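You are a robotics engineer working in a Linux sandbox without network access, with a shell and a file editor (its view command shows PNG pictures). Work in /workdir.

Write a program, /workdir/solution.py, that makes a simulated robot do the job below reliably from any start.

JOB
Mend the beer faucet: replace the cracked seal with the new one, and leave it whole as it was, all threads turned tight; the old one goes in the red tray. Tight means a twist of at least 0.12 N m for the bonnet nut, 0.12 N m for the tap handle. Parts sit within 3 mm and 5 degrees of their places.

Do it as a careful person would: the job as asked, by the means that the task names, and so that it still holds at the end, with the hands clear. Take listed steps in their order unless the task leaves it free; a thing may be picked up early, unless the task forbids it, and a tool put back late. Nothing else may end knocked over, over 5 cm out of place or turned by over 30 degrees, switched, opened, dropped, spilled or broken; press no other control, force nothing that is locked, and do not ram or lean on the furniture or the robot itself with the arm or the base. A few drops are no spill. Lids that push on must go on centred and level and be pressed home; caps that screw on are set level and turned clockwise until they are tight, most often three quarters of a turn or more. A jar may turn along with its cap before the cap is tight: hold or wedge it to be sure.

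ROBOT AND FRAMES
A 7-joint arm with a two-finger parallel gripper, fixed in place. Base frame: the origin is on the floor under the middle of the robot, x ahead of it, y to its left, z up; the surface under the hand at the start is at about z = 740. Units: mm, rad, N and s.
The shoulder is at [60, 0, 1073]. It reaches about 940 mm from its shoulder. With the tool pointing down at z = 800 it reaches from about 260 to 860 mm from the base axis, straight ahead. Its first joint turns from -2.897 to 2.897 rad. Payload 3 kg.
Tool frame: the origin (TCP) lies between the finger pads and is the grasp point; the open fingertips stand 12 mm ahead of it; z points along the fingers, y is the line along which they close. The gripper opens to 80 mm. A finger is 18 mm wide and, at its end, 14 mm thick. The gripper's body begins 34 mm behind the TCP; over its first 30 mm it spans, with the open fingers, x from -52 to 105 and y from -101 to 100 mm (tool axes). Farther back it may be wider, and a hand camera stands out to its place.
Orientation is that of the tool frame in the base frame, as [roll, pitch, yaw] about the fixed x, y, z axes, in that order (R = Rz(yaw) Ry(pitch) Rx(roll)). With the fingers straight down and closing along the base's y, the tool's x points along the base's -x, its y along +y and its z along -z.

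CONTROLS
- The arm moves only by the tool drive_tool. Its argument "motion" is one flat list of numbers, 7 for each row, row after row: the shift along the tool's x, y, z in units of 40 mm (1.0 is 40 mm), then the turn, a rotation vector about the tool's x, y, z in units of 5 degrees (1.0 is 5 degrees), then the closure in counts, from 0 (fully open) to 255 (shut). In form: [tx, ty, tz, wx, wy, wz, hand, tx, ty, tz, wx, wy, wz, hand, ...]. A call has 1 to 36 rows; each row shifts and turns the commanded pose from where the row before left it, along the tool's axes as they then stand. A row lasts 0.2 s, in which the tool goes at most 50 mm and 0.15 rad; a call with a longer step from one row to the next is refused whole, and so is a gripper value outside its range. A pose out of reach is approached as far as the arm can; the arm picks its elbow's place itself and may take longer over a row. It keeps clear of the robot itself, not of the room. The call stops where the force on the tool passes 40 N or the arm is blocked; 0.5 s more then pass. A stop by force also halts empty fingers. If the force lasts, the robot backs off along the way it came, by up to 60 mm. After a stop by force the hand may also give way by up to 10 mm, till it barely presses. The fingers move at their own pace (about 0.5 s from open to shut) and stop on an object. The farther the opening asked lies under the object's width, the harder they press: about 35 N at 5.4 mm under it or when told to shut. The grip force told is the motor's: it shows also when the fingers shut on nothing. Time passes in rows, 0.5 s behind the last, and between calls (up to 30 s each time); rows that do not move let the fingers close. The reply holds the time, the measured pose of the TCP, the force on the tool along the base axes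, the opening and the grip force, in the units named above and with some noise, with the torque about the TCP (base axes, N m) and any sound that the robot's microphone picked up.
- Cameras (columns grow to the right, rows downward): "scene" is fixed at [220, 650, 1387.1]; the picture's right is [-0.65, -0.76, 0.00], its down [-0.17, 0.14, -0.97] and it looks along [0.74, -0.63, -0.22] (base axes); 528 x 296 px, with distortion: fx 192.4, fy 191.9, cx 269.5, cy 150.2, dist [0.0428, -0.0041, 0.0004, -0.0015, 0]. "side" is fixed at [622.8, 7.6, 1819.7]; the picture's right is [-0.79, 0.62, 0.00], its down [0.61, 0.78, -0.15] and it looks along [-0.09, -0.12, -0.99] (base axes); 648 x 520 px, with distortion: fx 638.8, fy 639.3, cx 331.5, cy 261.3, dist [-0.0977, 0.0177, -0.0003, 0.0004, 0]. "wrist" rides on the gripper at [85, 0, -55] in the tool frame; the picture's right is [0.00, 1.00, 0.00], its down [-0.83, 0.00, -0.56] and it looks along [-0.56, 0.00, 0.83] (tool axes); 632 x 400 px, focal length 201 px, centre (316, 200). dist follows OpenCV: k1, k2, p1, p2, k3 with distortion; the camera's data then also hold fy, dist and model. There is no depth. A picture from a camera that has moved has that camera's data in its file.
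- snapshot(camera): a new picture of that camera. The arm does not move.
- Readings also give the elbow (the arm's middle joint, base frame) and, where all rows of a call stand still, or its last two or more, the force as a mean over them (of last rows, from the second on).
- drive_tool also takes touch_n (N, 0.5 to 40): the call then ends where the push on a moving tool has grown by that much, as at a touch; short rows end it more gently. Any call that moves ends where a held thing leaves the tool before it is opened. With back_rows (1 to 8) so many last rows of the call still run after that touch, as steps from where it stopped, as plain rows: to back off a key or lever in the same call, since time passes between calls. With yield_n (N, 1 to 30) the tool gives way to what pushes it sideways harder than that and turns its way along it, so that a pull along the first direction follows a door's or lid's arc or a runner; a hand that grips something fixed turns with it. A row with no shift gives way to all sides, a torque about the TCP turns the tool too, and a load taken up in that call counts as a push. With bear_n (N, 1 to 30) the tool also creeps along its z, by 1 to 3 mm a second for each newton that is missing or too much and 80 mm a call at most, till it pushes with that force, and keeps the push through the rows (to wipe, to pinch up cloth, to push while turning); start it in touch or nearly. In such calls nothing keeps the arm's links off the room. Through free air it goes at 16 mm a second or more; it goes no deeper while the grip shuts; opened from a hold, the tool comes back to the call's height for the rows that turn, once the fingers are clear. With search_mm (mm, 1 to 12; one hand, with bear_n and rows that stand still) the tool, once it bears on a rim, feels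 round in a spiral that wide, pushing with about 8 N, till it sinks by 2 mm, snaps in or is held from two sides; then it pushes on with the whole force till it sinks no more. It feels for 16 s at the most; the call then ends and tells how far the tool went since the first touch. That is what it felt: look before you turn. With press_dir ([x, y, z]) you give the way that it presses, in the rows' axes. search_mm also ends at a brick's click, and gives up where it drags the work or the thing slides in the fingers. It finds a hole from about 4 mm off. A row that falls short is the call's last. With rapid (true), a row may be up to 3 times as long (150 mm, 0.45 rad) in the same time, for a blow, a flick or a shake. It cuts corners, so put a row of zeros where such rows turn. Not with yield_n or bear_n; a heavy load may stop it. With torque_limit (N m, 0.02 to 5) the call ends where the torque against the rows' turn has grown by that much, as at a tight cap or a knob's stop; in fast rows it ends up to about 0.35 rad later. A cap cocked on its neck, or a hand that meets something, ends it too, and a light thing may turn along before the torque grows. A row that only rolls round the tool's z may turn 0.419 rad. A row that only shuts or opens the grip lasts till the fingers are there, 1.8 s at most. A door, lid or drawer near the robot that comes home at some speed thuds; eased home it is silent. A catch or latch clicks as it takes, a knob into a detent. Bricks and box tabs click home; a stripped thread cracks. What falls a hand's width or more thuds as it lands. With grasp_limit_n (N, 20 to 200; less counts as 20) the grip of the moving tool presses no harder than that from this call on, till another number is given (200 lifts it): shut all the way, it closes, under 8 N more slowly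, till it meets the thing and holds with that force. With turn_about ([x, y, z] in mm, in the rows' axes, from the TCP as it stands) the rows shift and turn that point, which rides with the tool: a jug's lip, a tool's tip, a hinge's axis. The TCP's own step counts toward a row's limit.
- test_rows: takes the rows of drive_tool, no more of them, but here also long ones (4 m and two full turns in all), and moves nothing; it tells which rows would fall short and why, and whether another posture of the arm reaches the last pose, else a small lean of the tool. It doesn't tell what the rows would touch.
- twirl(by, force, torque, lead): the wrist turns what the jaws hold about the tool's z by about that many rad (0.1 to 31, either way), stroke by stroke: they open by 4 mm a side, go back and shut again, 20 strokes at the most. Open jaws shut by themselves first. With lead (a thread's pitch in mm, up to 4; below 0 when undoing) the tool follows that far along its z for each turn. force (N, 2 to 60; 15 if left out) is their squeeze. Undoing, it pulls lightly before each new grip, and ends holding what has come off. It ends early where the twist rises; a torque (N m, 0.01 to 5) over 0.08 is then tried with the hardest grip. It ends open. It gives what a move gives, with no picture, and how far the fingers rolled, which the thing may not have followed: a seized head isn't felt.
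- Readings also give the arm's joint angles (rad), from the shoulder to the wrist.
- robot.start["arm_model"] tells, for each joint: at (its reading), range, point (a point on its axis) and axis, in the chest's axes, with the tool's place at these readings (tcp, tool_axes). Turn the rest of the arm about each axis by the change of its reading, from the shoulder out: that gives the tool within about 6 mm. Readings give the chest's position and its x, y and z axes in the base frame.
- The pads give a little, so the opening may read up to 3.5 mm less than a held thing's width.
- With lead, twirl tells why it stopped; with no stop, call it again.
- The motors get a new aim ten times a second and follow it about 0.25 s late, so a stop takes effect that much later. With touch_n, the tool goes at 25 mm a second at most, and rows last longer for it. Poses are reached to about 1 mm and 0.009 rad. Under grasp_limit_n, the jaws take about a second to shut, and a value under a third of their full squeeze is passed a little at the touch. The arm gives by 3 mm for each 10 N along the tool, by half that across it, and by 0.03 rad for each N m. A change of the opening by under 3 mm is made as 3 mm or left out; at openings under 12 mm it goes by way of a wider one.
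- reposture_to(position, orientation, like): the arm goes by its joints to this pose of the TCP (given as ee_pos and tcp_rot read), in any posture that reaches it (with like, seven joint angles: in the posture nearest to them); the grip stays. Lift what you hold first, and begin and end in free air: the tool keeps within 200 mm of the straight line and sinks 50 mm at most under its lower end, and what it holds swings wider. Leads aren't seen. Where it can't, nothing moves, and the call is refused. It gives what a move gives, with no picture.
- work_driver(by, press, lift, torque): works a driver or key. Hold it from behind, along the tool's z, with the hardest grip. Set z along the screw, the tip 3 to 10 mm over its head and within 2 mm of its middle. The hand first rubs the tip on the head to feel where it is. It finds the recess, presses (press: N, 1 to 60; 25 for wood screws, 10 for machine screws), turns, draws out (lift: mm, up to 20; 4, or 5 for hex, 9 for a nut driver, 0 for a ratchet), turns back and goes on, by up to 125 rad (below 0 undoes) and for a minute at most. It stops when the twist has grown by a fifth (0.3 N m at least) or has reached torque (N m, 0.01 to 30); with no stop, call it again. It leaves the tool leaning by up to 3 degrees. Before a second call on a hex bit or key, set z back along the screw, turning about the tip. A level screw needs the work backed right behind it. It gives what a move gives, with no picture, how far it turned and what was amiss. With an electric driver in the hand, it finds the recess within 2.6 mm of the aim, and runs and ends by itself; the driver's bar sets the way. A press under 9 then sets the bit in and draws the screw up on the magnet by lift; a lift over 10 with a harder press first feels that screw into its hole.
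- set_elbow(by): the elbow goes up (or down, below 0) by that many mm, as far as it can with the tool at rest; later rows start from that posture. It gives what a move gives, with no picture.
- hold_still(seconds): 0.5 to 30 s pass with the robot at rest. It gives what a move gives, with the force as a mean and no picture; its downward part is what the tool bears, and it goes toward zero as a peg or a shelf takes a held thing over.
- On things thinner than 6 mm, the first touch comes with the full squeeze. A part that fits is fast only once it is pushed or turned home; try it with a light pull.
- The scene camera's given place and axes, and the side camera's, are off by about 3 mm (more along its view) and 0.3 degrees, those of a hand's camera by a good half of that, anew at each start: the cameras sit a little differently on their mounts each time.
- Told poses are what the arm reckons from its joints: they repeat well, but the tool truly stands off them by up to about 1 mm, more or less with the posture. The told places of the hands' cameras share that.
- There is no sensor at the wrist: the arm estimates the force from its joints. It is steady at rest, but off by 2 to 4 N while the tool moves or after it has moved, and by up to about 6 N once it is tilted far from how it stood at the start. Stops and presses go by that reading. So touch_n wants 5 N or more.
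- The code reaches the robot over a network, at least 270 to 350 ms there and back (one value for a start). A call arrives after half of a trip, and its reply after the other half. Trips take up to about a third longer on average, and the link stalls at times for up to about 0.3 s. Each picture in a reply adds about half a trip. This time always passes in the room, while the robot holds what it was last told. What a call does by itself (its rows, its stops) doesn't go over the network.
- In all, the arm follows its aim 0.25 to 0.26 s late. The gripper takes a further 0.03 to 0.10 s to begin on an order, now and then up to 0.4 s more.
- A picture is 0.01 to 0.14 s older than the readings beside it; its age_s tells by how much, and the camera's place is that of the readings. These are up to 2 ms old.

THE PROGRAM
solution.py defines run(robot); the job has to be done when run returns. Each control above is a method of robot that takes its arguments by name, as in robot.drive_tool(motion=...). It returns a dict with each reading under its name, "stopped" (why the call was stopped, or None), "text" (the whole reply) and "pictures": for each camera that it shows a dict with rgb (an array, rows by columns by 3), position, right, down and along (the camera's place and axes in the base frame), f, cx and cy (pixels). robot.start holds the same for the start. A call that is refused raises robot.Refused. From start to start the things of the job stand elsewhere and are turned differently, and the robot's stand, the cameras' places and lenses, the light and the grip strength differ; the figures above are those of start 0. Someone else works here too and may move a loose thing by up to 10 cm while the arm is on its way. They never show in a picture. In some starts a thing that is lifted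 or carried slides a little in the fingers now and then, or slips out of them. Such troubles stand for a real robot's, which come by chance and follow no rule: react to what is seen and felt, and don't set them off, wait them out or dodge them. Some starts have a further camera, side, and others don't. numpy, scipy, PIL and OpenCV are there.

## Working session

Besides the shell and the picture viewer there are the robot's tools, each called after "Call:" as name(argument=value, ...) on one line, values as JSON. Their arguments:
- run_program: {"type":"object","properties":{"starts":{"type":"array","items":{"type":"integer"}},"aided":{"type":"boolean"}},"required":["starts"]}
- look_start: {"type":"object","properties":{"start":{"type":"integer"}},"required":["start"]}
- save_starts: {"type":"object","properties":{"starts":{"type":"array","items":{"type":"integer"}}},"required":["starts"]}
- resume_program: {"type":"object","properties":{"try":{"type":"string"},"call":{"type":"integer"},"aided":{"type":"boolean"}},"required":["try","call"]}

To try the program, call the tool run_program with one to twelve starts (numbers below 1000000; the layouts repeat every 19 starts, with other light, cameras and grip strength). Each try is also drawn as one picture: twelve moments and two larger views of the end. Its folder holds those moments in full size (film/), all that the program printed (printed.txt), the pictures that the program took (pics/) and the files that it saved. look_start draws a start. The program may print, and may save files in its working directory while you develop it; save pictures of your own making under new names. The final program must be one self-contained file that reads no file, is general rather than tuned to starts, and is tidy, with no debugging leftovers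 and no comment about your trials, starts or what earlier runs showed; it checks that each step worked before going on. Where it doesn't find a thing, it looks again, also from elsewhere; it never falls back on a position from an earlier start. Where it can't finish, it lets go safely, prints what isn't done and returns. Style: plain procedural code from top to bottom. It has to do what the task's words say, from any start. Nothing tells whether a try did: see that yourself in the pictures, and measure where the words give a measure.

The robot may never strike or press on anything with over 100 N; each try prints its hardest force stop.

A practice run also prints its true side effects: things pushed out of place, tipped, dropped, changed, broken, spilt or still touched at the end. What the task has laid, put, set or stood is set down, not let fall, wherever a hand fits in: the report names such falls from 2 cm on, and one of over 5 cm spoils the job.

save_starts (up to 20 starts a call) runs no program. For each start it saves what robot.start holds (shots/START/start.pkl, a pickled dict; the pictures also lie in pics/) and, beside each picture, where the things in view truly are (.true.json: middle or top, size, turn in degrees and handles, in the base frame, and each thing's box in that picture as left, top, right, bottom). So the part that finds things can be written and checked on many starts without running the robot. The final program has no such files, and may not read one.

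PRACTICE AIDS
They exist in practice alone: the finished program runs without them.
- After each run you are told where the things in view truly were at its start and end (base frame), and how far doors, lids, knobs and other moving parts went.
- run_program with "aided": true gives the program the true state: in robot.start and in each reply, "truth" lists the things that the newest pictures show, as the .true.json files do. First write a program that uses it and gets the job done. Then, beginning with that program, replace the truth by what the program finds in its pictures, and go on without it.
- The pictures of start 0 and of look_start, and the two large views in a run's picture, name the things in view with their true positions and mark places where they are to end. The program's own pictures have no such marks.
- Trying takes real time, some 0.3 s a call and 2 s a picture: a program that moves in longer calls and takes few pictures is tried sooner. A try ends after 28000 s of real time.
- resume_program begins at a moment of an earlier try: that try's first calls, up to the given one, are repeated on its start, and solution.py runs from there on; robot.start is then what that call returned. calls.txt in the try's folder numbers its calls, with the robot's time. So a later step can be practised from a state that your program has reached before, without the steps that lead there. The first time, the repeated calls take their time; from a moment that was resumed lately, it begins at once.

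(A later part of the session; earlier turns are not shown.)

Call:
run_program(starts=[527], aided=true)

```text
start 527: the program ran to its end; ended at 1 s after 4 calls; force stops 0; side effects: none; picture: runs/067_start527/film.png
truly, at the start (base frame, mm): new seal middle [190.0, 659.0, 744.0], turned 115.0 degrees; bonnet nut middle [315.0, 682.0, 857.0], turned -45.0 degrees; tap handle middle [315.0, 682.0, 923.0], turned -45.0 degrees; faucet scrap top [445.0, 495.0, 744.0], turned -45.0 degrees
truly, at the end (base frame, mm): new seal middle [190.0, 659.0, 744.0], turned 115.0 degrees; bonnet nut middle [315.0, 682.0, 857.0], turned -45.0 degrees; tap handle middle [315.0, 682.0, 923.0], turned -45.0 degrees; faucet scrap top [445.0, 495.0, 744.0], turned -45.0 degrees
er posture of the arm reaches the last pose)", 'truth': [{'name': 'new seal', 'centre': [190.0, 659.0, 744.0], 'size': [18.0, 18.0, 8.0], 'yaw': 115.0, 'tilt': 0, 'foot_top_z': [740.0, 748.0]}, {'name': 'bonnet nut', 'centre': [315.0, 682.0, 857.0], 'size': [27.0, 27.0, 21.0], 'yaw': -45.0, 'tilt': 0, 'foot_top_z': [847.0, 868.0]}, {'name': 'tap handle', 'centre': [315.0, 682.0, 923.0
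35 {'stopped': None, 'text': "would fall short: row 1, 2, 3, 4, 5, 6, 7, 8, 9, 10, 11, 12, 13, 14, 15, 16, 17, 18, 19, 20, 21, 22, 23, 24, 25, 26, 27, 28, 29, 30, 31, 32, 33, 34, 35 (row 1: the arm would meet the robot's body; short by 27.0 mm and 0.192 rad; another posture of the arm reaches the last pose)", 'would fall short': "row 1, 2, 3, 4, 5, 6, 7, 8, 9, 10, 11, 12, 13, 14, 15, 16, 17, 18, 19, 20, 21, 22, 23, 24, 25, 26, 27, 28, 29, 30, 31, 32, 33, 34, 35 (row 1: the arm would meet the robot's body; short by 27.0 mm and 0.192 rad; another posture of the arm reaches the last pose)", 'truth': [{'name': 'new seal', 'centre': [190.0, 659.0, 744.0], 'size': [18.0, 18.0, 8.0], 'yaw': 115.0, 'ti
34 {'stopped': None, 'text': "would fall short: row 1, 2, 3, 4, 5, 6, 7, 8, 9, 10, 11, 12, 13, 14, 15, 16, 17, 18, 19, 20, 21, 22, 23, 24, 25, 26, 27, 28, 29, 30, 31, 32, 33, 34 (row 1: the arm would meet the robot's body; short by 42.0 mm and 0.279 rad; another posture of the arm reaches the last pose)", 'would fall short': "row 1, 2, 3, 4, 5, 6, 7, 8, 9, 10, 11, 12, 13, 14, 15, 16, 17, 18, 19, 20, 21, 22, 23, 24, 25, 26, 27, 28, 29, 30, 31, 32, 33, 34 (row 1: the arm would meet the robot's body; short by 42.0 mm and 0.279 rad; another posture of the arm reaches the last pose)", 'truth': [{'name': 'new seal', 'centre': [190.0, 659.0, 744.0], 'size': [18.0, 18.0, 8.0], 'yaw': 115.0, 'tilt': 0, 
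35 {'stopped': None, 'text': "would fall short: row 1, 2, 3, 4, 5, 6, 7, 8, 9, 10, 11, 12, 13, 14, 15, 16, 17, 18, 19, 20, 21, 22, 23, 24, 25, 26, 27, 28, 29, 30, 31, 32, 33, 34, 35 (row 1: the arm would meet the robot's body; short by 27.0 mm and 0.192 rad; another posture of the arm reaches the last pose)", 'would fall short': "row 1, 2, 3, 4, 5, 6, 7, 8, 9, 10, 11, 12, 13, 14, 15, 16, 17, 18, 19, 20, 21, 22, 23, 24, 25, 26, 27, 28, 29, 30, 31, 32, 33, 34, 35 (row 1: the arm would meet the robot's body; short by 27.0 mm and 0.192 rad; another posture of the arm reaches the last pose)", 'truth': [{'name': 'new seal', 'centre': [190.0, 659.0, 744.0], 'size': [18.0, 18.0, 8.0], 'yaw': 115.0, 'ti
```

```bash
cd /workdir && ls && cp cand_v8.py solution.py && wc -l dev.py cand_v8.py && cat solution_probe.py
```

```text
aided.py
aided2.py
base2.py
body.py
build.py
cand_v7.py
cand_v8.py
col.py
crops.py
data.py
dev.py
dev_v1.py
dev_v2.py
dev_v3.py
dev_v4.py
dev_v5.py
dev_v6.py
dev_v7.py
dev_v8.py
ev1.py
ev10.py
ev11.py
ev12.py
ev13.py
ev14.py
ev15.py
ev16.py
ev17.py
ev18.py
ev19.py
ev2.py
ev20.py
ev21.py
ev22.py
ev23.py
ev3.py
ev4.py
ev5.py
ev6.py
ev7.py
ev8.py
ev9.out
ev9.py
final_v6.py
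go.sh
h1.py
h2.py
h3.py
h4.py
h5.py
h6.py
h_common.py
h_oracle.py
hb.npy
lib.py
lyh.pkl
mg.py
mk.py
mont.py
nutc.pkl
nutset.py
ortho.py
ov.py
pics
runs
sealset.py
shots
show.py
solution.py
solution_probe.py
start0
state.pkl
summ.py
t1.py
t2.py
t3.py
t4.py
tr.sh
tune.py
twin.sh
v
vis.py
  1253 dev.py
  1203 cand_v8.py
  2456 total
def run(robot):
    bot = new_bot(robot); note(bot, robot.start)
    print(robot.start["joint angles"], robot.start["elbow"], bearing(bot.p), radius(bot.p), bot.p)
    side = float(np.clip(bearing(bot.p), -1.2, 1.2))
    for detour in [[]] + OVER_MAST:
        p, R, head = bot.p, bot.R, wrap(heading(bot.R), bearing(bot.p) - bot.roll)
        legs = []
        for angle, r, z, goal, lean in detour + [(side, 500, 1190, side, -0.2)]:
            legs.append((p, R, head, polar(angle, r, z), facing(goal, lean), goal))
            p, R, head = legs[-1][3:]
        rows = [one for leg in legs for one in path(bot, *leg, 35.0, 36 // len(legs))]
        print(len(rows), bot.robot.test_rows(motion=[float(x) for one in rows for x in one])["text"][:600] if 0 else str(bot.robot.test_rows(motion=[float(x) for one in rows for x in one]))[:700])
```

```bash
cd /workdir && sed -n 1,420p dev.py
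```

```text
"""Replaces the cracked seal of a beer faucet, guided by the wrist camera and by touch.

Lengths are in mm, angles in rad, places in the robot's base frame. A part's "foot" is the
middle of its underside. A "heading" is the compass direction in which the wrist camera looks.
"""
import json  #DEV
from contextlib import suppress
from itertools import islice
from types import SimpleNamespace as Record

import cv2
import numpy as np
from scipy import ndimage
from scipy.spatial.transform import Rotation

UP = np.array([0.0, 0.0, 1.0])
SHOULDER = np.array([60.0, 0.0, 0.0])
BENCH = 740.0                   # height of the bench top
STEM_TOP = BENCH + 158
HIGH = BENCH + 250              # at this height the hand clears the faucet
OVER_LEAFLET = BENCH + 360      # and at this one, with a part in it, the leaflet behind the faucet
TIP = 12.0                      # the fingertips stand this far ahead of the TCP
FINGER = 18.0                   # and are this wide
HOVER = 32.0                    # things are measured with their top this far under the TCP
ROLL_LEFT, ROLL_RIGHT = -3.2, 0.3       # the last joint's stroke when screwing
TURNS = np.linspace(-1.3, 3.3, 47)      # headings that suit the wrist, counted from straight outward
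FORWARD, BACKWARD = 0.43, -0.77         # how far the hand can lean while it is near the bench

# The ground map: a label for each cell of a grid on the bench's plane.
OTHER, BARE, MATTED, TRAY = range(4)
LEVELS = np.array([0.0, 0.0, 6.0, 4.0])         # their heights over the bench
CELL = 4.0
CELLS = np.stack(np.meshgrid(np.arange(-700, 1150, CELL), np.arange(-1100, 1100, CELL), [BENCH],
                             indexing="ij"), -1)[:, :, 0]

# The faucet as blocks about its stem: (half width, from, to toward the spout, height).
FAUCET = [(60, -120, 70, 12), (16, -112, 54, 128), (28, -88, -60, 128), (8, -8, 8, 160)]

# The parts. seat: height of the foot on the faucet; grip: height of the TCP over the foot when held;
# rim: radius of the underside's rim; force: limit of the squeeze (N); pitch: of its thread, if any;
# area: range of its size in a picture (mm^2); tints: colour weights that make it stand out;
# shapes: its outlines as (height, radius) profiles, with sign -1 for a hole.
HANDLE = Record(name="tap handle", width=26, height=82, seat=BENCH + 142, grip=56, rim=6.5, force=200,
                pitch=1.6, colour="black", area=(250, 2600), tints=[(-0.33, -0.33, -0.33)],
                shapes=[(1, [(14, 8.5), (66, 13), (79, 12), (82, 10)])])
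NUT = Record(name="bonnet nut", width=27, height=21, seat=BENCH + 107, grip=20, rim=12, force=200,
             pitch=1.5, colour="chrome", area=(150, 1200), tints=[(0.2, 0.3, 0.5), (0.5, -1, 0.5), (-0.5, -0.5, 1)],
             shapes=[(1, [(21, 13.5)]), (-1, [(21, 4.8)])])
OLD_SEAL = Record(name="cracked seal", width=18, height=8, seat=BENCH + 115, grip=13.5, rim=6.5, force=20,
                  pitch=0, colour="brown", area=(40, 500), tints=[(1, -1, 0), (-1, 1, 0)],
                  shapes=[(1, [(0, 9), (8, 9)])])
NEW_SEAL = Record(name="new seal", width=18, height=8, seat=BENCH + 115, grip=13.5, rim=6.5, force=20,
                  pitch=0, colour="blue", area=(60, 600), tints=[(-1, 0, 1)],
                  shapes=[(1, [(0, 9), (8, 9)])])
STEM = Record(name="stem", height=0, tints=[(0.5, 0.5, -1)], shapes=[(1, [(-16, 3.7), (-0.7, 3.8), (0, 3.3)])])

# Ways over the mast on the robot's stand, as (bearing, radius, height, heading, lean).
OVER_MAST = [
    [(2.4, 540, 1250, 2.0, 0), (3.0, 560, 1700, 3.0, 1.57), (3.0, 300, 1750, 3.0, 1.57), (1.0, 300, 1750, 1.0, 1.57)],
    [(2.4, 600, 1250, 2.0, 0), (2.8, 480, 1700, 2.8, 1.0), (2.8, 300, 1750, 2.8, 1.57), (1.0, 300, 1750, 1.0, 1.57)],
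    [(2.4, 540, 1250, 2.0, 0), (3.0, 560, 1550, 3.0, 1.0), (3.0, 250, 1850, 3.0, 2.2), (1.0, 250, 1850, 1.0, 2.2)],
]


class Trouble(Exception):
    """A step did not work out."""


def log(*a):  #DEV
    with open("trace.txt", "a") as f:  #DEV
        print(*[np.round(x, 2) if isinstance(x, (float, np.ndarray)) else x for x in a], file=f)  #DEV
def say(*a):  #DEV
    log("##", *a)  #DEV
    if a[0] not in ("ring", "top", "slide", "tight", "level", "axis"): print(*[np.round(x, 1) if isinstance(x, (float, np.ndarray)) else x for x in a])  #DEV
# ---------------------------------------------------------------- geometry

def wrap(angle, middle=0.0):
    return (angle - middle + np.pi) % (2 * np.pi) - np.pi + middle


def unit(angle):
    return np.stack([np.cos(angle), np.sin(angle), 0.0 * angle], -1)


def at(p, z):
    return np.array([p[0], p[1], z], float)


def apart(p, q):
    return np.linalg.norm((p - q)[..., :2], axis=-1)


def bearing(p):
    return np.arctan2(p[..., 1] - SHOULDER[1], p[..., 0] - SHOULDER[0])


def radius(p):
    return apart(p, SHOULDER)


def polar(angle, r, z):
    return at(SHOULDER + r * unit(angle), z)


def spin(vector):
    return Rotation.from_rotvec(vector).as_matrix()


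def heading(R):
    return np.arctan2(-R[0, 1], R[1, 1])


def facing(head, lean=0.0):
    """The tool's orientation with the fingers down, leaning toward the heading."""
    return spin(head * UP) @ spin([0.0, -lean, 0.0]) @ np.diag([-1.0, 1.0, -1.0])


# ---------------------------------------------------------------- motion

def note(bot, reply):
    bot.p = np.array(reply["ee_pos"], float)
    bot.R = Rotation.from_euler("xyz", reply["tcp_rot"]).as_matrix()
    bot.roll = reply["joint angles"][6]
    bot.width = reply["grip_width"]
    log(f"    t{reply['t']} p{reply['ee_pos']} r{reply['tcp_rot']} F{reply['ft_force']} Tz{reply['torque'][2]} w{bot.width} q7 {bot.roll} {(reply['stopped'] or '')[:170]}", *[f"{k}={v}" for k, v in reply.items() if "sound" in k or "heard" in k])  #DEV
    if reply["stopped"] and "as much as was asked" not in reply["stopped"] and "torque grew" not in reply["stopped"]: say("STOP", reply["t"], reply["stopped"][:160])  #DEV


def row(bot, shift=(0, 0, 0), turn=(0, 0, 0)):
    """One row of drive_tool; shift and turn are in the tool's axes."""
    return [*(np.asarray(shift) / 40), *(np.degrees(turn) / 5), 255 * (1 - bot.opening / 80)]


def drive(bot, rows, **options):
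    """Runs the rows and tells whether they were stopped by a touch or a torque asked for."""
    for first in range(0, len(rows), 36):
        motion = [float(x) for one in rows[first:first + 36] for x in one]
        reply = bot.robot.drive_tool(motion=motion, **options)
        note(bot, reply)
        if bot.held and bot.width < 0.56 * bot.held_width:
            name, bot.held, bot.in_hand = bot.held.name, None, None
            bot.places[name] = at(bot.p, BENCH)
            raise Trouble(f"the {name} slipped out of the fingers")
        if "out of reach" in reply["text"]:
            raise Trouble("a pose was out of reach")
        if reply["stopped"]:
            if not options.keys() & {"touch_n", "torque_limit", "search_mm"}:
                raise Trouble(f"the arm was stopped: {reply['stopped']}")
            return True
    return False


def path(bot, p0, R0, head0, p1, R1, head1, step, most=999):
    """Rows that swing round the shoulder from one pose to another, by unwrapped headings."""
    a, b = (np.array([bearing(p), radius(p), p[2]]) for p in (p0, p1))
    lean0, lean1 = spin(-head0 * UP) @ R0, spin(-head1 * UP) @ R1
    tilt = Rotation.from_matrix(lean0.T @ lean1).as_rotvec()
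    length = np.linalg.norm((b - a) * [max(a[1], b[1]), 1, 1])
    count = int(np.clip(np.ceil(max(length / step, (np.linalg.norm(tilt) + abs(head1 - head0)) / 0.145)), 1, most))
    rows = []
    for s in np.arange(1, count + 1) / count:
        p, R = polar(*(a + (b - a) * s)), spin((head0 + (head1 - head0) * s) * UP) @ lean0 @ spin(tilt * s)
        rows.append(row(bot, R0.T @ (p - p0), Rotation.from_matrix(R0.T @ R).as_rotvec()))
        p0, R0 = p, R
    return rows


def move(bot, p, R=None, step=35.0, **options):
    head0 = wrap(heading(bot.R), bearing(bot.p) - bot.roll)
    R, head1 = (bot.R, head0) if R is None else (R, wrap(heading(R), bearing(p) + 0.9))
    step = min(step, 16) if bot.held else step
    return drive(bot, path(bot, bot.p, bot.R, head0, p, R, head1, step), **options)


def settle(bot, p, R=None, step=15.0):
    """Moves, then takes out what the arm has left of the way."""
    move(bot, p, R, step)
    for _ in range(4):
        if apart(p, bot.p) < 0.4 and abs(p[2] - bot.p[2]) < 0.8:
            break
        drive(bot, [row(bot, 0.7 * bot.R.T @ (p - bot.p))])


def rise(bot, z, step=20.0):
    if bot.p[2] < z - 1:
        move(bot, at(bot.p, z), step=step)


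def lower(bot, z, force=6, step=1.5):
    """Goes straight down to z at most, and tells whether something was touched on the way."""
    return move(bot, at(bot.p, z), step=step, touch_n=force) or bot.p[2] > z + 2


def carry_height(part):
    """At this height of the TCP the held part clears the stem, even if it slides down a little."""
    return STEM_TOP + part.grip + 12 + 0.3 * part.height


def behind_faucet(bot, p):
    return (p - bot.axis) @ unit(bot.front) > 60


def transit(bot, p, R):
    """Goes to a pose over the bench, rising first."""
    if behind_faucet(bot, bot.p) or behind_faucet(bot, p):
        rise(bot, OVER_LEAFLET)
        move(bot, at(p, OVER_LEAFLET), R)
    else:
        rise(bot, p[2])
    move(bot, p, R)


def approach(bot, p, R):
    """Goes down among the things on the bench, slowly, and backs off if it meets one."""
    start = bot.p
    if move(bot, p, R, touch_n=12):
        bot.bumps.append((p, heading(R)))
        move(bot, start)
        raise Trouble("the hand met something on its way down")


def jaws(bot, opening):
    bot.held, bot.in_hand, bot.opening = None, None, opening
    drive(bot, [row(bot)])


def grasp(bot, part, slack=2.5):
    bot.opening = 0
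    drive(bot, [row(bot)], grasp_limit_n=part.force)
    if abs(bot.width - part.width + 0.5) > slack:
        raise Trouble(f"the fingers missed the {part.name}")
    bot.held, bot.held_width = part, bot.width


def withdraw(bot, z):
    """Takes the hand straight up toward z as far as the arm can, and straightens it there."""
    with suppress(Trouble):
        rise(bot, z, 15)
    move(bot, polar(bearing(bot.p), min(radius(bot.p), 770), max(z, bot.p[2])), facing(heading(bot.R)), step=20)


def roll_rows(bot, goal):
    count = int(np.ceil(abs(goal - bot.roll) / 0.41 + 1e-6))
    return [row(bot, turn=(0, 0, (goal - bot.roll) / count))] * count


# ---------------------------------------------------------------- vision

def look(bot, tag=""):
    """A wrist picture with the camera's place corrected, and masks of the colours in it."""
    reply = bot.robot.snapshot(camera="wrist")  #DEV
    bot.n += 1; bot.truth = reply.get("truth")  #DEV
    with open("log.jsonl", "a") as f:  #DEV
        f.write(json.dumps(dict(n=bot.n, tag=tag, p=bot.p.tolist(), R=bot.R.tolist(), w=bot.width, lens=bot.lens.tolist(), held=bot.held and bot.held.name, truth=reply.get("truth"))) + "\n")  #DEV
    log("  LOOK", bot.n, tag, *[f"{t['name']} {t['centre']} {t['tilt']};" for t in reply.get("truth") or [] if t["name"] in ("new seal", "cracked seal", "bonnet nut", "tap handle")])  #DEV
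    return describe(bot, reply["pictures"]["wrist"])  #DEV
    return describe(bot, bot.robot.snapshot(camera="wrist")["pictures"]["wrist"])


def describe(bot, picture):
    view = Record(rgb=picture["rgb"].astype(np.float32), f=picture["f"],
                  position=np.array(picture["position"]) - bot.R @ bot.lens,
                  axes=np.array([picture["right"], picture["down"], picture["along"]]),
                  centre=np.array([picture["cx"], picture["cy"]]) - 0.5)
    v, u = np.indices(view.rgb.shape[:2])
    side = np.abs(u - view.centre[0])
    hand = (v > 365) | (v > 248) & (side < 128 + 0.9 * (v - 248)) & (side > (66 if bot.width > 75 else -1))
    view.clear = ~(hand | (v > 160) & (side < 45) & (bot.held is not None))

    smooth = cv2.GaussianBlur(view.rgb, (0, 0), 0.7) / 255
    hue, sat, val = cv2.split(cv2.cvtColor(smooth, cv2.COLOR_RGB2HSV))
    lit = val > 0.12
    view.olive = lit & (hue > 30) & (hue < 78) & (sat > 0.25) & (sat < 0.75)
    view.brown = lit & (hue >= 14)
    if bot.bench_colour is not None:
        bench_hue, bench_sat = bot.bench_colour
        view.olive &= (np.abs(hue - bench_hue) < 14) & (sat > bench_sat - 0.13)
        view.brown &= (hue < bench_hue - 7) & (sat > bench_sat + 0.1)
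    view.green = lit & (hue > 95) & (hue < 185) & (sat > 0.25)
    view.blue = lit & (hue > 195) & (hue < 240) & (sat > 0.42)
    view.red = lit & ((hue < 14) | (hue > 345)) & (sat > 0.42)
    view.brown |= ndimage.binary_fill_holes(view.red) & (hue >= 14) & (hue < 78)
    view.black = (val < 0.2) & (sat * val < 0.06)
    view.ground = BARE * view.olive + MATTED * view.green + TRAY * view.red
    view.chrome = (view.ground == OTHER) & ~view.black & (sat < 0.4)
    view.hue, view.sat = hue, sat
    return view


def project(view, points):
    d = (points - view.position) @ view.axes.T
    return view.centre + view.f * d[..., :2] / np.maximum(d[..., 2:], 1e-3)


def onto_plane(view, pixels, z):
    rays = np.concatenate([(pixels - view.centre) / view.f, np.ones_like(pixels[..., :1])], -1) @ view.axes
    return view.position + rays * (z - view.position[2]) / np.minimum(rays[..., 2:], -1e-3)


def read(layer, pixels, order=1):
    """Values of a picture layer at the pixels; zero outside the picture."""
    return ndimage.map_coordinates(layer, [pixels[..., 1], pixels[..., 0]], order=order, output=float)


def outline(view, part, foot):
    """Points on the part's silhouette, from its foot, and their normals in the picture."""
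    circle = unit(np.linspace(0, 2 * np.pi, 60, endpoint=False))
    points, normals = [], []
    for sign, profile in part.shapes:
        cloud = np.vstack([height * UP + r * circle for height, r in profile])
        if hasattr(part, "way"):
            cloud = cloud @ spin(np.pi / 2 * unit(part.way + np.pi / 2)).T + part.height * UP
        pixels = project(view, foot + cloud)
        hull = cv2.convexHull(pixels.astype(np.float32), returnPoints=False).ravel()
        hull = np.append(hull, hull[0])
        edges = np.diff(pixels[hull], axis=0)
        lengths = np.linalg.norm(edges, axis=1)
        way = np.append(0, np.cumsum(lengths))
        marks = np.linspace(0.01, way[-1], int(np.clip(way[-1] / 2, 24, 150)), endpoint=False)
        k = np.searchsorted(way, marks) - 1
        points.append(np.stack([np.interp(marks, way, c) for c in cloud[hull].T], 1))
        normals.append(sign * edges[k, ::-1] * [1, -1] / lengths[k, None])
    points, normals = np.vstack(points), np.vstack(normals)
    real = points[:, 2] > -15       # the stem's outline is open at its lower end
    return points[real], normals[real]


def contrast(layer, pixels, normals):
    return read(layer, pixels - normals) - read(layer, pixels + normals)


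def fit(view, part, guess, reach=8.0):
    """Lays the part's outline on the picture's edges: its foot, and the share of it that matches."""
    points, normals = outline(view, part, guess)
    offsets = np.arange(-reach, reach + 0.1, np.clip(reach / 25, 0.8, 2.2))
    feet = guess + np.stack(np.meshgrid(offsets, offsets, [0.0]), -1).reshape(-1, 3)
    pixels = project(view, feet[:, None] + points)
    results = []
    for tint in part.tints:
        layer = view.rgb @ np.float32(tint)
        steps = contrast(layer, pixels, 2 * normals)
        scores = (steps / np.sqrt(np.abs(steps) + 4)).mean(1)
        for _ in range(3):
            results.append(refine(view, layer, part, feet[scores.argmax()]))
            scores[apart(feet, feet[scores.argmax()]) < 2.5] = -np.inf
    foot, match = max(results, key=lambda result: result[1])
    log("  fit", part.name, foot, "off", (foot - guess)[:2], "match", match)  #DEV
    return foot, match


def refine(view, layer, part, guess):
    foot = guess
    for span in (3.0, 2.5, 2.0, 2.0):
        points, normals = outline(view, part, foot)
        pixels = project(view, foot + points)
        across = np.arange(-span, span + 0.01, 0.1)
        steps = contrast(layer, pixels + across[:, None, None] * normals, 0.8 * normals)
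        peak = steps.max(0)
        crest = np.maximum(steps - 0.6 * peak, 0) + 1e-9
        miss = across @ crest / crest.sum(0)
        sharp = (peak > 5) & (np.abs(across[steps.argmax(0)]) < span - 0.15)
        J = np.stack([((project(view, foot + points + e) - pixels) * normals).sum(1) for e in np.eye(3)], 1)
        shift = np.zeros(3)
        for _ in range(8):
            weighted = J.T * sharp * np.minimum(peak / 25, 1) / (1 + 4 * (miss - J @ shift) ** 2)
            shift = np.linalg.solve(weighted @ J + np.diag([0.01, 0.01, 0.1]),
                                    weighted @ miss + 0.1 * (guess[2] - foot[2]) * UP)
        foot = foot + shift
    top = onto_plane(view, project(view, foot + part.height * UP), guess[2] + part.height)
    return at(top, guess[2]), np.mean(sharp & (np.abs(miss - J @ shift) < 0.8))


def top_edge(part):
    """The part with only its upper edge for an outline, which shows even if the rest is hidden."""
    return Record(name=part.name, height=part.height, tints=part.tints, shapes=[(1, [(part.height, part.width / 2)])])


def level_grid(middle, reach, step):
    offsets = np.arange(-reach, reach + 0.1, step)
    return middle + np.stack(np.meshgrid(offsets, offsets, [0.0], indexing="ij"), -1)[:, :, 0]


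def fit_on_edge(view, seal, guess):
    """The foot, heading and match of a seal that stands on its edge."""
    shapes = [(1, [(-seal.height / 2, seal.width / 2), (seal.height / 2, seal.width / 2)])]
    way = 0.0
    for spread in (np.arange(0, np.pi, 0.17), np.linspace(-0.16, 0.16, 9)):
        models = [Record(name=seal.name, height=seal.width / 2, tints=seal.tints, shapes=shapes, way=one)
                  for one in way + spread]
        foot, match, way = max(((*fit(view, model, guess, 16), model.way) for model in models), key=lambda one: one[1])
    return foot, way, match


def fit_lying_handle(view, guess):
    """The foot (under its thickest place), heading and match of the handle as it lies on its side.

    Its outline is lost among shadows, so its black body and chrome ferrule are matched as areas."""
    points, window = level_grid(guess, 135, 1.5), level_grid(0 * UP, 72, 1.5)
    pixels = project(view, points + 11 * UP)
    black = ndimage.grey_closing(read(view.black & view.clear & (view.sat < 0.6), pixels), 5)
    chrome = read(view.chrome & view.clear, pixels) * (1 - black)
    heights, radii = np.transpose(HANDLE.shapes[0][1])
    results = []
    for way in np.arange(0, 2 * np.pi, 0.06):
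        along, across = window @ unit(way) + heights[radii.argmax()], window @ unit(way + np.pi / 2)
        outside = np.maximum(np.abs(across) - np.interp(along, heights, radii), np.abs(along - 41) - 41)
        scores = np.where(apart(points - 25 * unit(way), guess) < 55, 0, -np.inf)
        for layer, stretch in ((black, along > 16), (0.5 * chrome, along < 12)):
            inner, border = stretch & (outside < 0), stretch & (outside > 2) & (outside < 7)
            scores += cv2.filter2D(layer, -1, inner / inner.sum() - border / border.sum())
        results.append((points.reshape(-1, 3)[scores.argmax()], way, scores.max()))
    log("  lying", *max(results, key=lambda result: result[2]))  #DEV
    return max(results, key=lambda result: result[2])


def knurls(view, place):
    """The heading of the nut's axis if it lies on its side there, and how plainly it shows.

    Its outline is lost in what it mirrors, but its knurls show as stripes along its axis."""
    points = level_grid(place + (NUT.width - 3) * UP, 24, 0.6)
```

```bash
cd /workdir && sed -n 420,850p dev.py
```

```text
    points = level_grid(place + (NUT.width - 3) * UP, 24, 0.6)
    patch = np.log(read(view.rgb.mean(2), project(view, points)) + 30)
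    slopes = np.gradient(patch - ndimage.gaussian_filter(patch, 3))
    doubled = (slopes[0] + 1j * slopes[1]) ** 2
    stripes = np.average(doubled / (np.abs(doubled) + 0.004), weights=np.exp(-apart(points, place) ** 2 / 100))
    log("  knurls", np.angle(stripes) / 2 + np.pi / 2, np.abs(stripes))  #DEV
    return np.angle(stripes) / 2 + np.pi / 2, np.abs(stripes)


def round_about(view, layer, centre, distance):
    """Values of a picture layer along a level circle."""
    return read(layer, project(view, centre + distance * unit(np.linspace(0, 2 * np.pi, 48))))


def cell_of(points):
    index = np.round((points - CELLS[0, 0])[..., :2] / CELL).astype(int)
    return tuple(np.moveaxis(np.clip(index, 0, np.array(CELLS.shape[:2]) - 1), -1, 0))


def ground_in(view):
    """The ground map as this view shows it, and which of its cells the view shows."""
    pixels = project(view, CELLS)
    seen = read(view.clear, pixels, 0) > 0
    return read(view.ground, pixels, 0).astype(int) * seen, seen


def update_ground(bot, view):
    ground, seen = ground_in(view)
    fresh = seen & (apart(CELLS, view.position) < 260)
    bot.ground[fresh] = ground[fresh]


def sizes(mask):
    """For each element of the mask, the size of the patch that it belongs to."""
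    labels, _ = ndimage.label(mask)
    return np.bincount(labels.ravel())[labels] * mask


def largest(mask):
    size = sizes(mask)
    return mask & (size == size.max())


def room(mask):
    """For each cell of the ground map, the distance to the nearest cell of the mask."""
    return cv2.distanceTransform(np.uint8(~mask), cv2.DIST_L2, cv2.DIST_MASK_PRECISE) * CELL


def convex(mask):
    filled = np.zeros(mask.shape, np.uint8)
    if mask.any():
        cv2.fillConvexPoly(filled, cv2.convexHull(cv2.findNonZero(mask.astype(np.uint8))), 1)
    return filled > 0


def blobs(bot, view, part):
    """Places on the bench where a patch of the part's colour and size lies."""
    pixels = np.stack(np.indices(view.clear.shape)[::-1], -1).astype(float)
    heights = ndimage.maximum_filter(relief(bot, part), 3)
    free = view.clear.copy()
    for height in range(30, 200, 10):
        free &= heights[cell_of(onto_plane(view, pixels, BENCH + height))] < height
    raised = heights[cell_of(onto_plane(view, pixels, BENCH + 10))] >= 12
    floor = (view.ground != OTHER) | raised
    mask = sizes(~ndimage.binary_closing(getattr(view, part.colour) & free, iterations=2)) < 400
    if part is not HANDLE:
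        mask &= bot.bench[cell_of(onto_plane(view, pixels, BENCH))]
    if part is NUT:
        mask &= ~raised
    labels, _ = ndimage.label(ndimage.binary_opening(mask, iterations=part.width // 9))
    off_bench = room(bot.bench)
    places = []
    for label, box in enumerate(ndimage.find_objects(labels), 1):
        box = tuple(slice(max(s.start - 7, 0), s.stop + 7) for s in box)
        patch = labels[box] == label
        p = onto_plane(view, pixels[box][patch].mean(0), BENCH + 0.6 * part.height)
        ray = p - view.position
        depth = ray @ view.axes[2]
        area = patch.sum() * depth ** 3 / np.linalg.norm(ray) / view.f ** 2
        thickness = 2 * ndimage.distance_transform_edt(patch).max() * depth / view.f
        if part is HANDLE and thickness < 20 and np.median(view.sat[box][patch]) > 0.45:
            continue        # a strip of shadow, which keeps the ground's colour
        if part.area[0] < area < part.area[1] and off_bench[cell_of(p)] < 30 and 270 < radius(p) < 860:
            around = ndimage.binary_dilation(patch, iterations=6) & ~ndimage.binary_dilation(patch, iterations=3)
            if np.mean(floor[box][around]) > 0.4:
                places.append(at(p, BENCH))
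                log("  blob", part.name, p, area, np.mean(floor[box][around]))  #DEV
    return places


# ---------------------------------------------------------------- finding the work

def leave_start(bot):
    """Brings the hand to a first vantage point, over the stand's mast if that is in the way."""
    bot.opening = 80
    side = float(np.clip(bearing(bot.p), -1.2, 1.2))
    for detour in [[]] + OVER_MAST:
        p, R, head = bot.p, bot.R, wrap(heading(bot.R), bearing(bot.p) - bot.roll)
        legs = []
        for angle, r, z, goal, lean in detour + [(side, 500, 1190, side, -0.2)]:
            legs.append((p, R, head, polar(angle, r, z), facing(goal, lean), goal))
            p, R, head = legs[-1][3:]
        rows = [one for leg in legs for one in path(bot, *leg, 35.0, 36 // len(legs))]
        if "would fall short" not in bot.robot.test_rows(motion=[float(x) for one in rows for x in one]):
            log("route", len(detour) and OVER_MAST.index(detour) + 1)  #DEV
            for leg in legs:
                drive(bot, path(bot, bot.p, bot.R, wrap(heading(bot.R), leg[2]), *leg[3:], 35.0))
            return
    raise Trouble("there is no way from the start to the bench")


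def survey(bot, middle):
    """Three views from high over the bench."""
    bot.opening = 80
    rise(bot, HIGH)
    views = []
    for angle in np.minimum(middle + np.array([0.33, 0, -0.33]), 1.7):
        move(bot, polar(angle, 590, 1130), facing(angle, -0.3))
        views.append(look(bot, "survey"))
    return views


def map_bench(bot, views):
    votes = np.array([ground_in(view)[0] for view in views])
    bot.ground = np.array([(votes == label).sum(0) * (label != OTHER) for label in range(4)]).argmax(0)
    bot.surveyed = bot.ground.copy()
    agreed = (votes != OTHER).sum(0) >= 2
    bot.bench = convex(largest(ndimage.binary_opening(ndimage.binary_closing(agreed), iterations=4)))


def spot_handle(bot, views):
    """Where a black upright of the handle's size stands at the faucet's height, or None."""
    feet = CELLS[bot.bench] + (HANDLE.seat - BENCH) * UP
    core = feet[:, None] + np.arange(24, 72, 6)[:, None] * UP
    scores = []
    for view in views:
        toward = feet - view.position
        aside = 21 * unit(np.arctan2(toward[:, 1], toward[:, 0]) + np.pi / 2)[:, None]
        black = (view.black & view.clear).astype(float)
        inner, left, right = (read(black, project(view, core + d)).mean(1) for d in (0, aside, -aside))
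        scores.append(inner - (left + right) / 2)
    score = np.sum(scores, 0)
    log("  handle score", score.max() if len(score) else None)  #DEV
    return feet[score.argmax()] if len(feet) and score.max() > 1.2 else None


def centre_on_handle(bot, foot):
    """Views the handle from three sides, which gives both its axis and the camera's offset."""
    move(bot, at(foot, HIGH + 40), facing(bearing(foot)))
    foot, match = fit(look(bot, "above"), HANDLE, foot, 16)
    if match < 0.6:
        return False
    equations, readings = [], []
    for turn in (2.9, 1.35, -0.2):
        move(bot, foot + (HANDLE.height + HOVER) * UP, facing(bearing(foot) + turn))
        found, match = fit(look(bot, "ring"), HANDLE, foot)
        if match < 0.6:
            return False
        equations.append(np.hstack([np.eye(2), bot.R[:2, :2]]))
        readings.append(found[:2])
    equations, readings = np.vstack(equations), np.hstack(readings)
    solution = np.linalg.lstsq(equations, readings, rcond=None)[0]
    say("ring", solution, np.abs(equations @ solution - readings).max())  #DEV
    if np.abs(equations @ solution - readings).max() > 1.0:
        return False
    bot.axis, bot.lens = at(solution, 0), bot.lens + at(solution[2:], 0)
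    return True


def find_front(bot):
    """The heading from which the faucet is seen side on, spout to the left, by the edges of its plate."""
    half, start, end, _ = FAUCET[0]
    heads = np.radians(np.arange(360))
    scores = 0
    for margin in (-8, -4, 4, 8):
        edge = [(-half - margin, y, 0) for y in np.linspace(start, end, 30)]
        edge += [(x, y, 0) for x in np.linspace(-half, half, 15) for y in (start - margin, end + margin)]
        points = bot.axis + np.array(edge) @ spin(-heads[:, None] * UP)
        scores = scores + np.sign(margin) * (bot.ground[cell_of(points)] != OTHER).mean(1)
    return wrap(heads[scores.argmax()], bearing(bot.axis))


def find_faucet(bot):
    leave_start(bot)
    first = bearing(bot.p)
    for angle in np.clip(first + np.array([0, -0.8, 0.5, -1.6, 0]), -2.0, 1.7):
        move(bot, polar(angle, 500, 1190), facing(angle, -0.2))
        bot.bench_colour = None
        view = look(bot, "first")
        bare = (ground_in(view)[0] == BARE) & (radius(CELLS) > 250) & (radius(CELLS) < 1000)
        bare = largest(ndimage.binary_opening(ndimage.binary_closing(bare), iterations=6))
        if bare.sum() * CELL ** 2 < 200 ** 2:
            continue
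        pixels = project(view, CELLS[bare])
        bot.bench_colour = np.median(read(view.hue, pixels, 0)), np.median(read(view.sat, pixels, 0))
        views = survey(bot, bearing(CELLS[convex(bare)].mean(0)))
        map_bench(bot, views)
        foot = spot_handle(bot, views)
        if foot is not None and centre_on_handle(bot, foot):
            views = survey(bot, bearing(bot.axis) - 0.08)
            map_bench(bot, views)
            bot.front = find_front(bot)
            log("front", bot.front - bearing(bot.axis))  #DEV
            seals = [p for view in views for p in blobs(bot, view, NEW_SEAL)]
            if seals:
                bot.places[NEW_SEAL.name] = seals[len(seals) // 2]
            return
        rise(bot, 1130)
    raise Trouble("the faucet was not found")


def sight_stem(bot):
    """Measures the bare stem's place anew, since the faucet stands loose and shifts a little.

    Its top may glare, so only its sides are trusted, and three lines of sight are crossed."""
    bot.opening = 80
    for lost in (False, False, True, False):
        if lost:
            transit(bot, at(bot.axis, HIGH), facing(bot.front))
            bot.axis = at(fit(look(bot, "stem wide"), STEM, at(bot.axis, STEM_TOP), 110)[0], 0)
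        normals, offsets = [], []
        for turn in (-0.5, 0.55, 0):
            transit(bot, at(bot.axis, STEM_TOP + TIP + 6), facing(bot.front + turn))
            view = look(bot, "stem")
            found, match = fit(view, STEM, at(bot.axis, STEM_TOP), 8)
            across = np.cross(UP, found - view.position)[:2] / apart(found, view.position)
            if match > 0.5:
                normals.append(across)
                offsets.append(across @ found[:2])
        if len(normals) > 1:
            axis = at(np.linalg.lstsq(normals, offsets, rcond=None)[0], 0)
            say("axis", axis - bot.axis, len(normals), np.abs(normals @ axis[:2] - offsets).max())  #DEV
            if np.abs(normals @ axis[:2] - offsets).max() < 0.6:
                shift, bot.axis = apart(axis, bot.axis), axis
                if shift < (5 if len(normals) == 3 else 1.5):
                    return
    raise Trouble("the faucet's stem was not found")


# ---------------------------------------------------------------- room on the bench

def relief(bot, without):
    """Heights over the bench of all that stands on it, without one of the loose parts."""
    ahead, left = ((CELLS - bot.axis) @ unit(bot.front + turn) for turn in (0, np.pi / 2))
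    faucet = np.max([height * ((np.abs(ahead) < half) & (left > start) & (left < end))
                     for half, start, end, height in FAUCET], 0)
    heights = np.where(faucet > 0, faucet, LEVELS[np.where(bot.ground == OTHER, bot.surveyed, bot.ground)])
    tray = convex(largest((bot.ground == TRAY) & bot.bench))
    heights[tray] = np.where(room(~tray)[tray] < 14, 25, LEVELS[TRAY])
    things = (bot.ground == OTHER) & (room(~bot.bench) > 16) & (room(faucet > 0) > 8) & ~tray
    # What has come since the survey is sized by itself, or a part that has fallen against a thing would join it.
    surveyed = sizes(ndimage.binary_opening(things & (bot.surveyed == OTHER))) * CELL ** 2 > 3000
    heights[surveyed | (sizes(ndimage.binary_opening(things & ~surveyed)) * CELL ** 2 > 5000)] = 40
    leaflet = largest(surveyed & behind_faucet(bot, CELLS))
    if leaflet.any():
        depth = ahead - ahead[leaflet].min()
        foot = left[leaflet & (depth < 40)]
        slope = (depth >= 0) & (left >= foot.min()) & (left <= foot.max())
        heights[slope] = 20 * np.ceil(np.clip(depth[slope] / 11, 2, 14))
    for part in (HANDLE, NUT, OLD_SEAL, NEW_SEAL):
        if part is not without and part.name in bot.places:
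            heights[apart(CELLS, bot.places[part.name]) < part.width / 2 + 3] += part.height
    return heights


def hand_shape(lean, opening):
    """Points on the underside of the fingers, gripper, camera and wrist, from the TCP, at heading 0."""
    points = [(x, side * (opening / 2 + y), z) for x in (-9, 9) for side in (-1, 1)
              for y, z in ((0, 7), (14, 7), (26, -22))]
    points += [(x, y, -34) for x in (-28, 0, 28) for y in np.linspace(-101, 101, 15)]
    points += [(x, y, -38) for x in (-52, 50, 70, 88, 105) for y in (-20, 0, 20)]
    points += [(x, y, z) for x, z in ((110, -70), (88, -125), (88, -165)) for y in (-20, 0, 20)]
    points += [55 * unit(angle) + z * UP for angle in np.arange(0, 6.2, 0.35) for z in (-100, -170, -240)]
    return np.array(points) @ facing(0, lean).T


def gauge(bot, part):
    """Gives a function that rates headings for the hand at a place, in all of some poses (height, lean).

    The rating is the gap left to the things round the part, less what strains the arm or has failed."""
    land = relief(bot, part)
    levels = np.unique(land)
    gaps = [np.minimum(room(land >= level), 25) - np.minimum(room(land < level), 50) for level in levels]
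    gaps = np.array(gaps + [np.full(land.shape, 25)])

    def rate(place, headings, poses):
        shape = np.vstack([hand_shape(lean, part.width + 18) + height * UP for height, lean in poses])
        points = place[..., None, :] + shape @ spin(-headings[:, None] * UP)
        heights = points[..., 2] - BENCH
        gap = gaps[(np.searchsorted(levels, heights - 3), *cell_of(points))]
        tips, rest = (np.where(which, gap, 25).min(1) for which in (heights < 25, heights >= 25))
        turns = wrap(headings - bearing(place), 0.9)
        wrists = np.array([radius(place - 210 * np.sin(lean) * unit(headings)) for _, lean in poses])
        stretch = np.maximum(np.abs(wrists - 535) - 225, 0).max(0)
        strain = 2 * np.abs(turns) + 60 * (np.abs(turns - 1) > 2.4) + 3 * stretch
        failed = sum((apart(p, place) < 15) * (np.abs(wrap(headings - tried)) < 0.45) for p, tried in bot.bumps)
        return gap.min(1) + 6 * np.minimum(tips - 7, 0) + 3 * np.minimum(rest - 8, 0) - strain - 60 * failed
    return rate


def levels_round(bot, place, part, distance):
    return relief(bot, part)[cell_of(place + distance * unit(np.linspace(0, 2 * np.pi, 25)))]


def on_ground(bot, place, part):
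    """The place at the height of what a part there lies on."""
    around = levels_round(bot, place, part, part.width / 2 + 9)
    return at(place, BENCH + min(np.median(around), FAUCET[0][3]))


def hand_pose(bot, part, place, height, way=None, leans=(0.0, 0.12, 0.24, 0.35)):
    """The heading, lean and offset that keep the hand clearest of what is round a part on the bench.

    A part that lies along a way is best gripped across it, and the handle anywhere along its length."""
    headings = bearing(place) + TURNS if way is None else way + np.arange(0, 6.2, np.pi / 24)
    along = unit(headings if way is None else np.full_like(headings, way))
    askew = 0 if way is None else 1.5 * part.height * np.abs(np.sin(headings - way))
    offsets = {0: 0, -5: 8, 5: 8, **({-25: 12, -48: 16} if part is HANDLE and way is not None else {})}
    rate = gauge(bot, part)
    choices = []
    for lean in leans:
        for offset, cost in offsets.items():
            ratings = rate(place + offset * along, headings, [(height, lean)]) - askew - 50 * lean - cost
            choices.append((ratings.max(), ratings.argmax(), lean, offset))
    _, best, lean, offset = max(choices)
    log("  heading", wrap(headings[best] - bearing(place), 0.9), lean, offset, _)  #DEV
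    return headings[best], lean, offset * along[best]


def free_places(bot, part, poses):
    """Flat places with room for the hand in the poses, as (place, heading), the safest for the part first."""
    rate = gauge(bot, part)
    flat = np.maximum(room(bot.ground != BARE), room(bot.ground != MATTED)) > 32
    usable = flat & bot.bench & (np.abs(radius(CELLS) - 530) < 210) & (bearing(CELLS) < 1.6)
    spacing = np.minimum(room((bot.ground == TRAY) & bot.bench) + 80, 160)
    for name, place in bot.places.items():
        spacing = np.minimum(spacing, apart(CELLS, place) + (0 if HANDLE.name in (name, part.name) else 70))
    score = spacing + np.minimum(room(~bot.bench), 150) - 0.1 * apart(CELLS, bot.axis)
    score -= 80 * behind_faucet(bot, CELLS)
    for place in (CELLS + LEVELS[bot.ground, None] * UP)[usable][np.argsort(-score[usable])][::3]:
        ratings = rate(place, bearing(place) + TURNS, poses)
        if ratings.max() > 16:
            yield place, bearing(place) + TURNS[ratings.argmax()]


# ---------------------------------------------------------------- loose parts

def look_down_on(bot, place, tag=""):
    z = OVER_LEAFLET if behind_faucet(bot, place) else carry_height(bot.held) if bot.held else HIGH
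    transit(bot, polar(bearing(place), np.clip(radius(place) + (30 if bot.held else 0), 360, 750), z),
            facing(bearing(place)))
    view = look(bot, tag)
    update_ground(bot, view)
    return view


def seek(bot, part, false_leads):
    """Finds a loose part: from over its last place, else from all round the faucet."""
    bot.opening = 80
    last = bot.places.get(part.name, bot.axis - 120 * unit(bot.front))
    around = [bot.axis + r * unit(bot.front + turn)
              for r, turn in ((170, np.pi), (170, 1.9), (170, -1.9), (310, 1.8), (310, -1.8))]
    for place in [last] + around:
        for _ in range(3):
            found = [p for p in blobs(bot, look_down_on(bot, place, "high"), part)
                     if all(apart(p, lead) > 15 for lead in false_leads)]
            if not found:
                break
            nearest = min(found, key=lambda p: apart(p, last))
            if apart(nearest, place) < 40:
                bot.places[part.name] = nearest
                return on_ground(bot, nearest, part)
            place = nearest
    raise Trouble(f"the {part.name} was not found")


def posture(bot, view, part, guess):
    """How the part rests near the guess: ("upright", "upturned", "lying" or None, its foot, its heading)."""
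    foot, match = fit(view, part, guess, 14)
    if match < 0.65 and part is not HANDLE:
        foot, match = fit(view, top_edge(part), guess, 14)
    hole, face = (round_about(view, view.rgb.mean(2), foot + part.height * UP, share * part.width)
                  for share in (0.14, 0.34))
    if match > 0.58 and part is NUT:
        # Its top is plain, while its bore glitters.
        return "upturned" if np.abs(np.diff(np.log(face + 30), 2)).mean() > 0.12 else "upright", foot, None
    if match > 0.58 and (part is HANDLE or hole.mean() < 0.55 * np.median(face)):
        return "upright", foot, None
    if part is HANDLE:
        foot, way, match = fit_lying_handle(view, guess)
        return "lying" if match > 0.6 else None, foot, way
    foot, way, match = (guess, *knurls(view, guess)) if part is NUT else fit_on_edge(view, part, guess)
    if np.cos(way - bot.way) < 0:
        way += np.pi        # its ends look alike, so the way in which it was last tipped decides
    coloured = round_about(view, getattr(view, part.colour), foot + part.width / 2 * UP, part.width / 4).mean()
    return "lying" if match > (0.14 if part is NUT else 0.38) and coloured > 0.25 else None, foot, way


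def examine(bot, part, foot, R):
    """The part's posture and a view of it: from close by, or from steeply above if something hides it there.

    Only over an upright part does the hand stay low."""
    above = at(foot - 200 * R[:, 2], bot.p[2])
    move(bot, above, R)
    for _ in range(3):
        approach(bot, foot + part.height * UP - HOVER * R[:, 2], R)
        view = look(bot, "hover")
        state, found, way = posture(bot, view, part, foot)
        log("  posture", state, found, way)  #DEV
        if state != "upright":
            break
        if apart(found, foot) < 4:
            return state, found, way, view
        foot = found
    move(bot, above)
    if state in ("upturned", "lying"):
        return state, found, way, view
    approach(bot, at(foot, STEM_TOP + 2 * TIP), facing(heading(R)))
    view = look(bot, "steep")
    move(bot, above, R)
    return *posture(bot, view, part, foot), view


def hover_over(bot, part):
    """Brings the open hand over the part, standing it up first if it has fallen.

    Gives its foot, the hand's orientation and offset for gripping it, and the last view."""
    false_leads = [place for name, place in bot.places.items() if name != part.name]
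    for _ in range(12):
        guess = seek(bot, part, false_leads)
        head, bot.lean, offset = hand_pose(bot, part, guess, part.grip)
```

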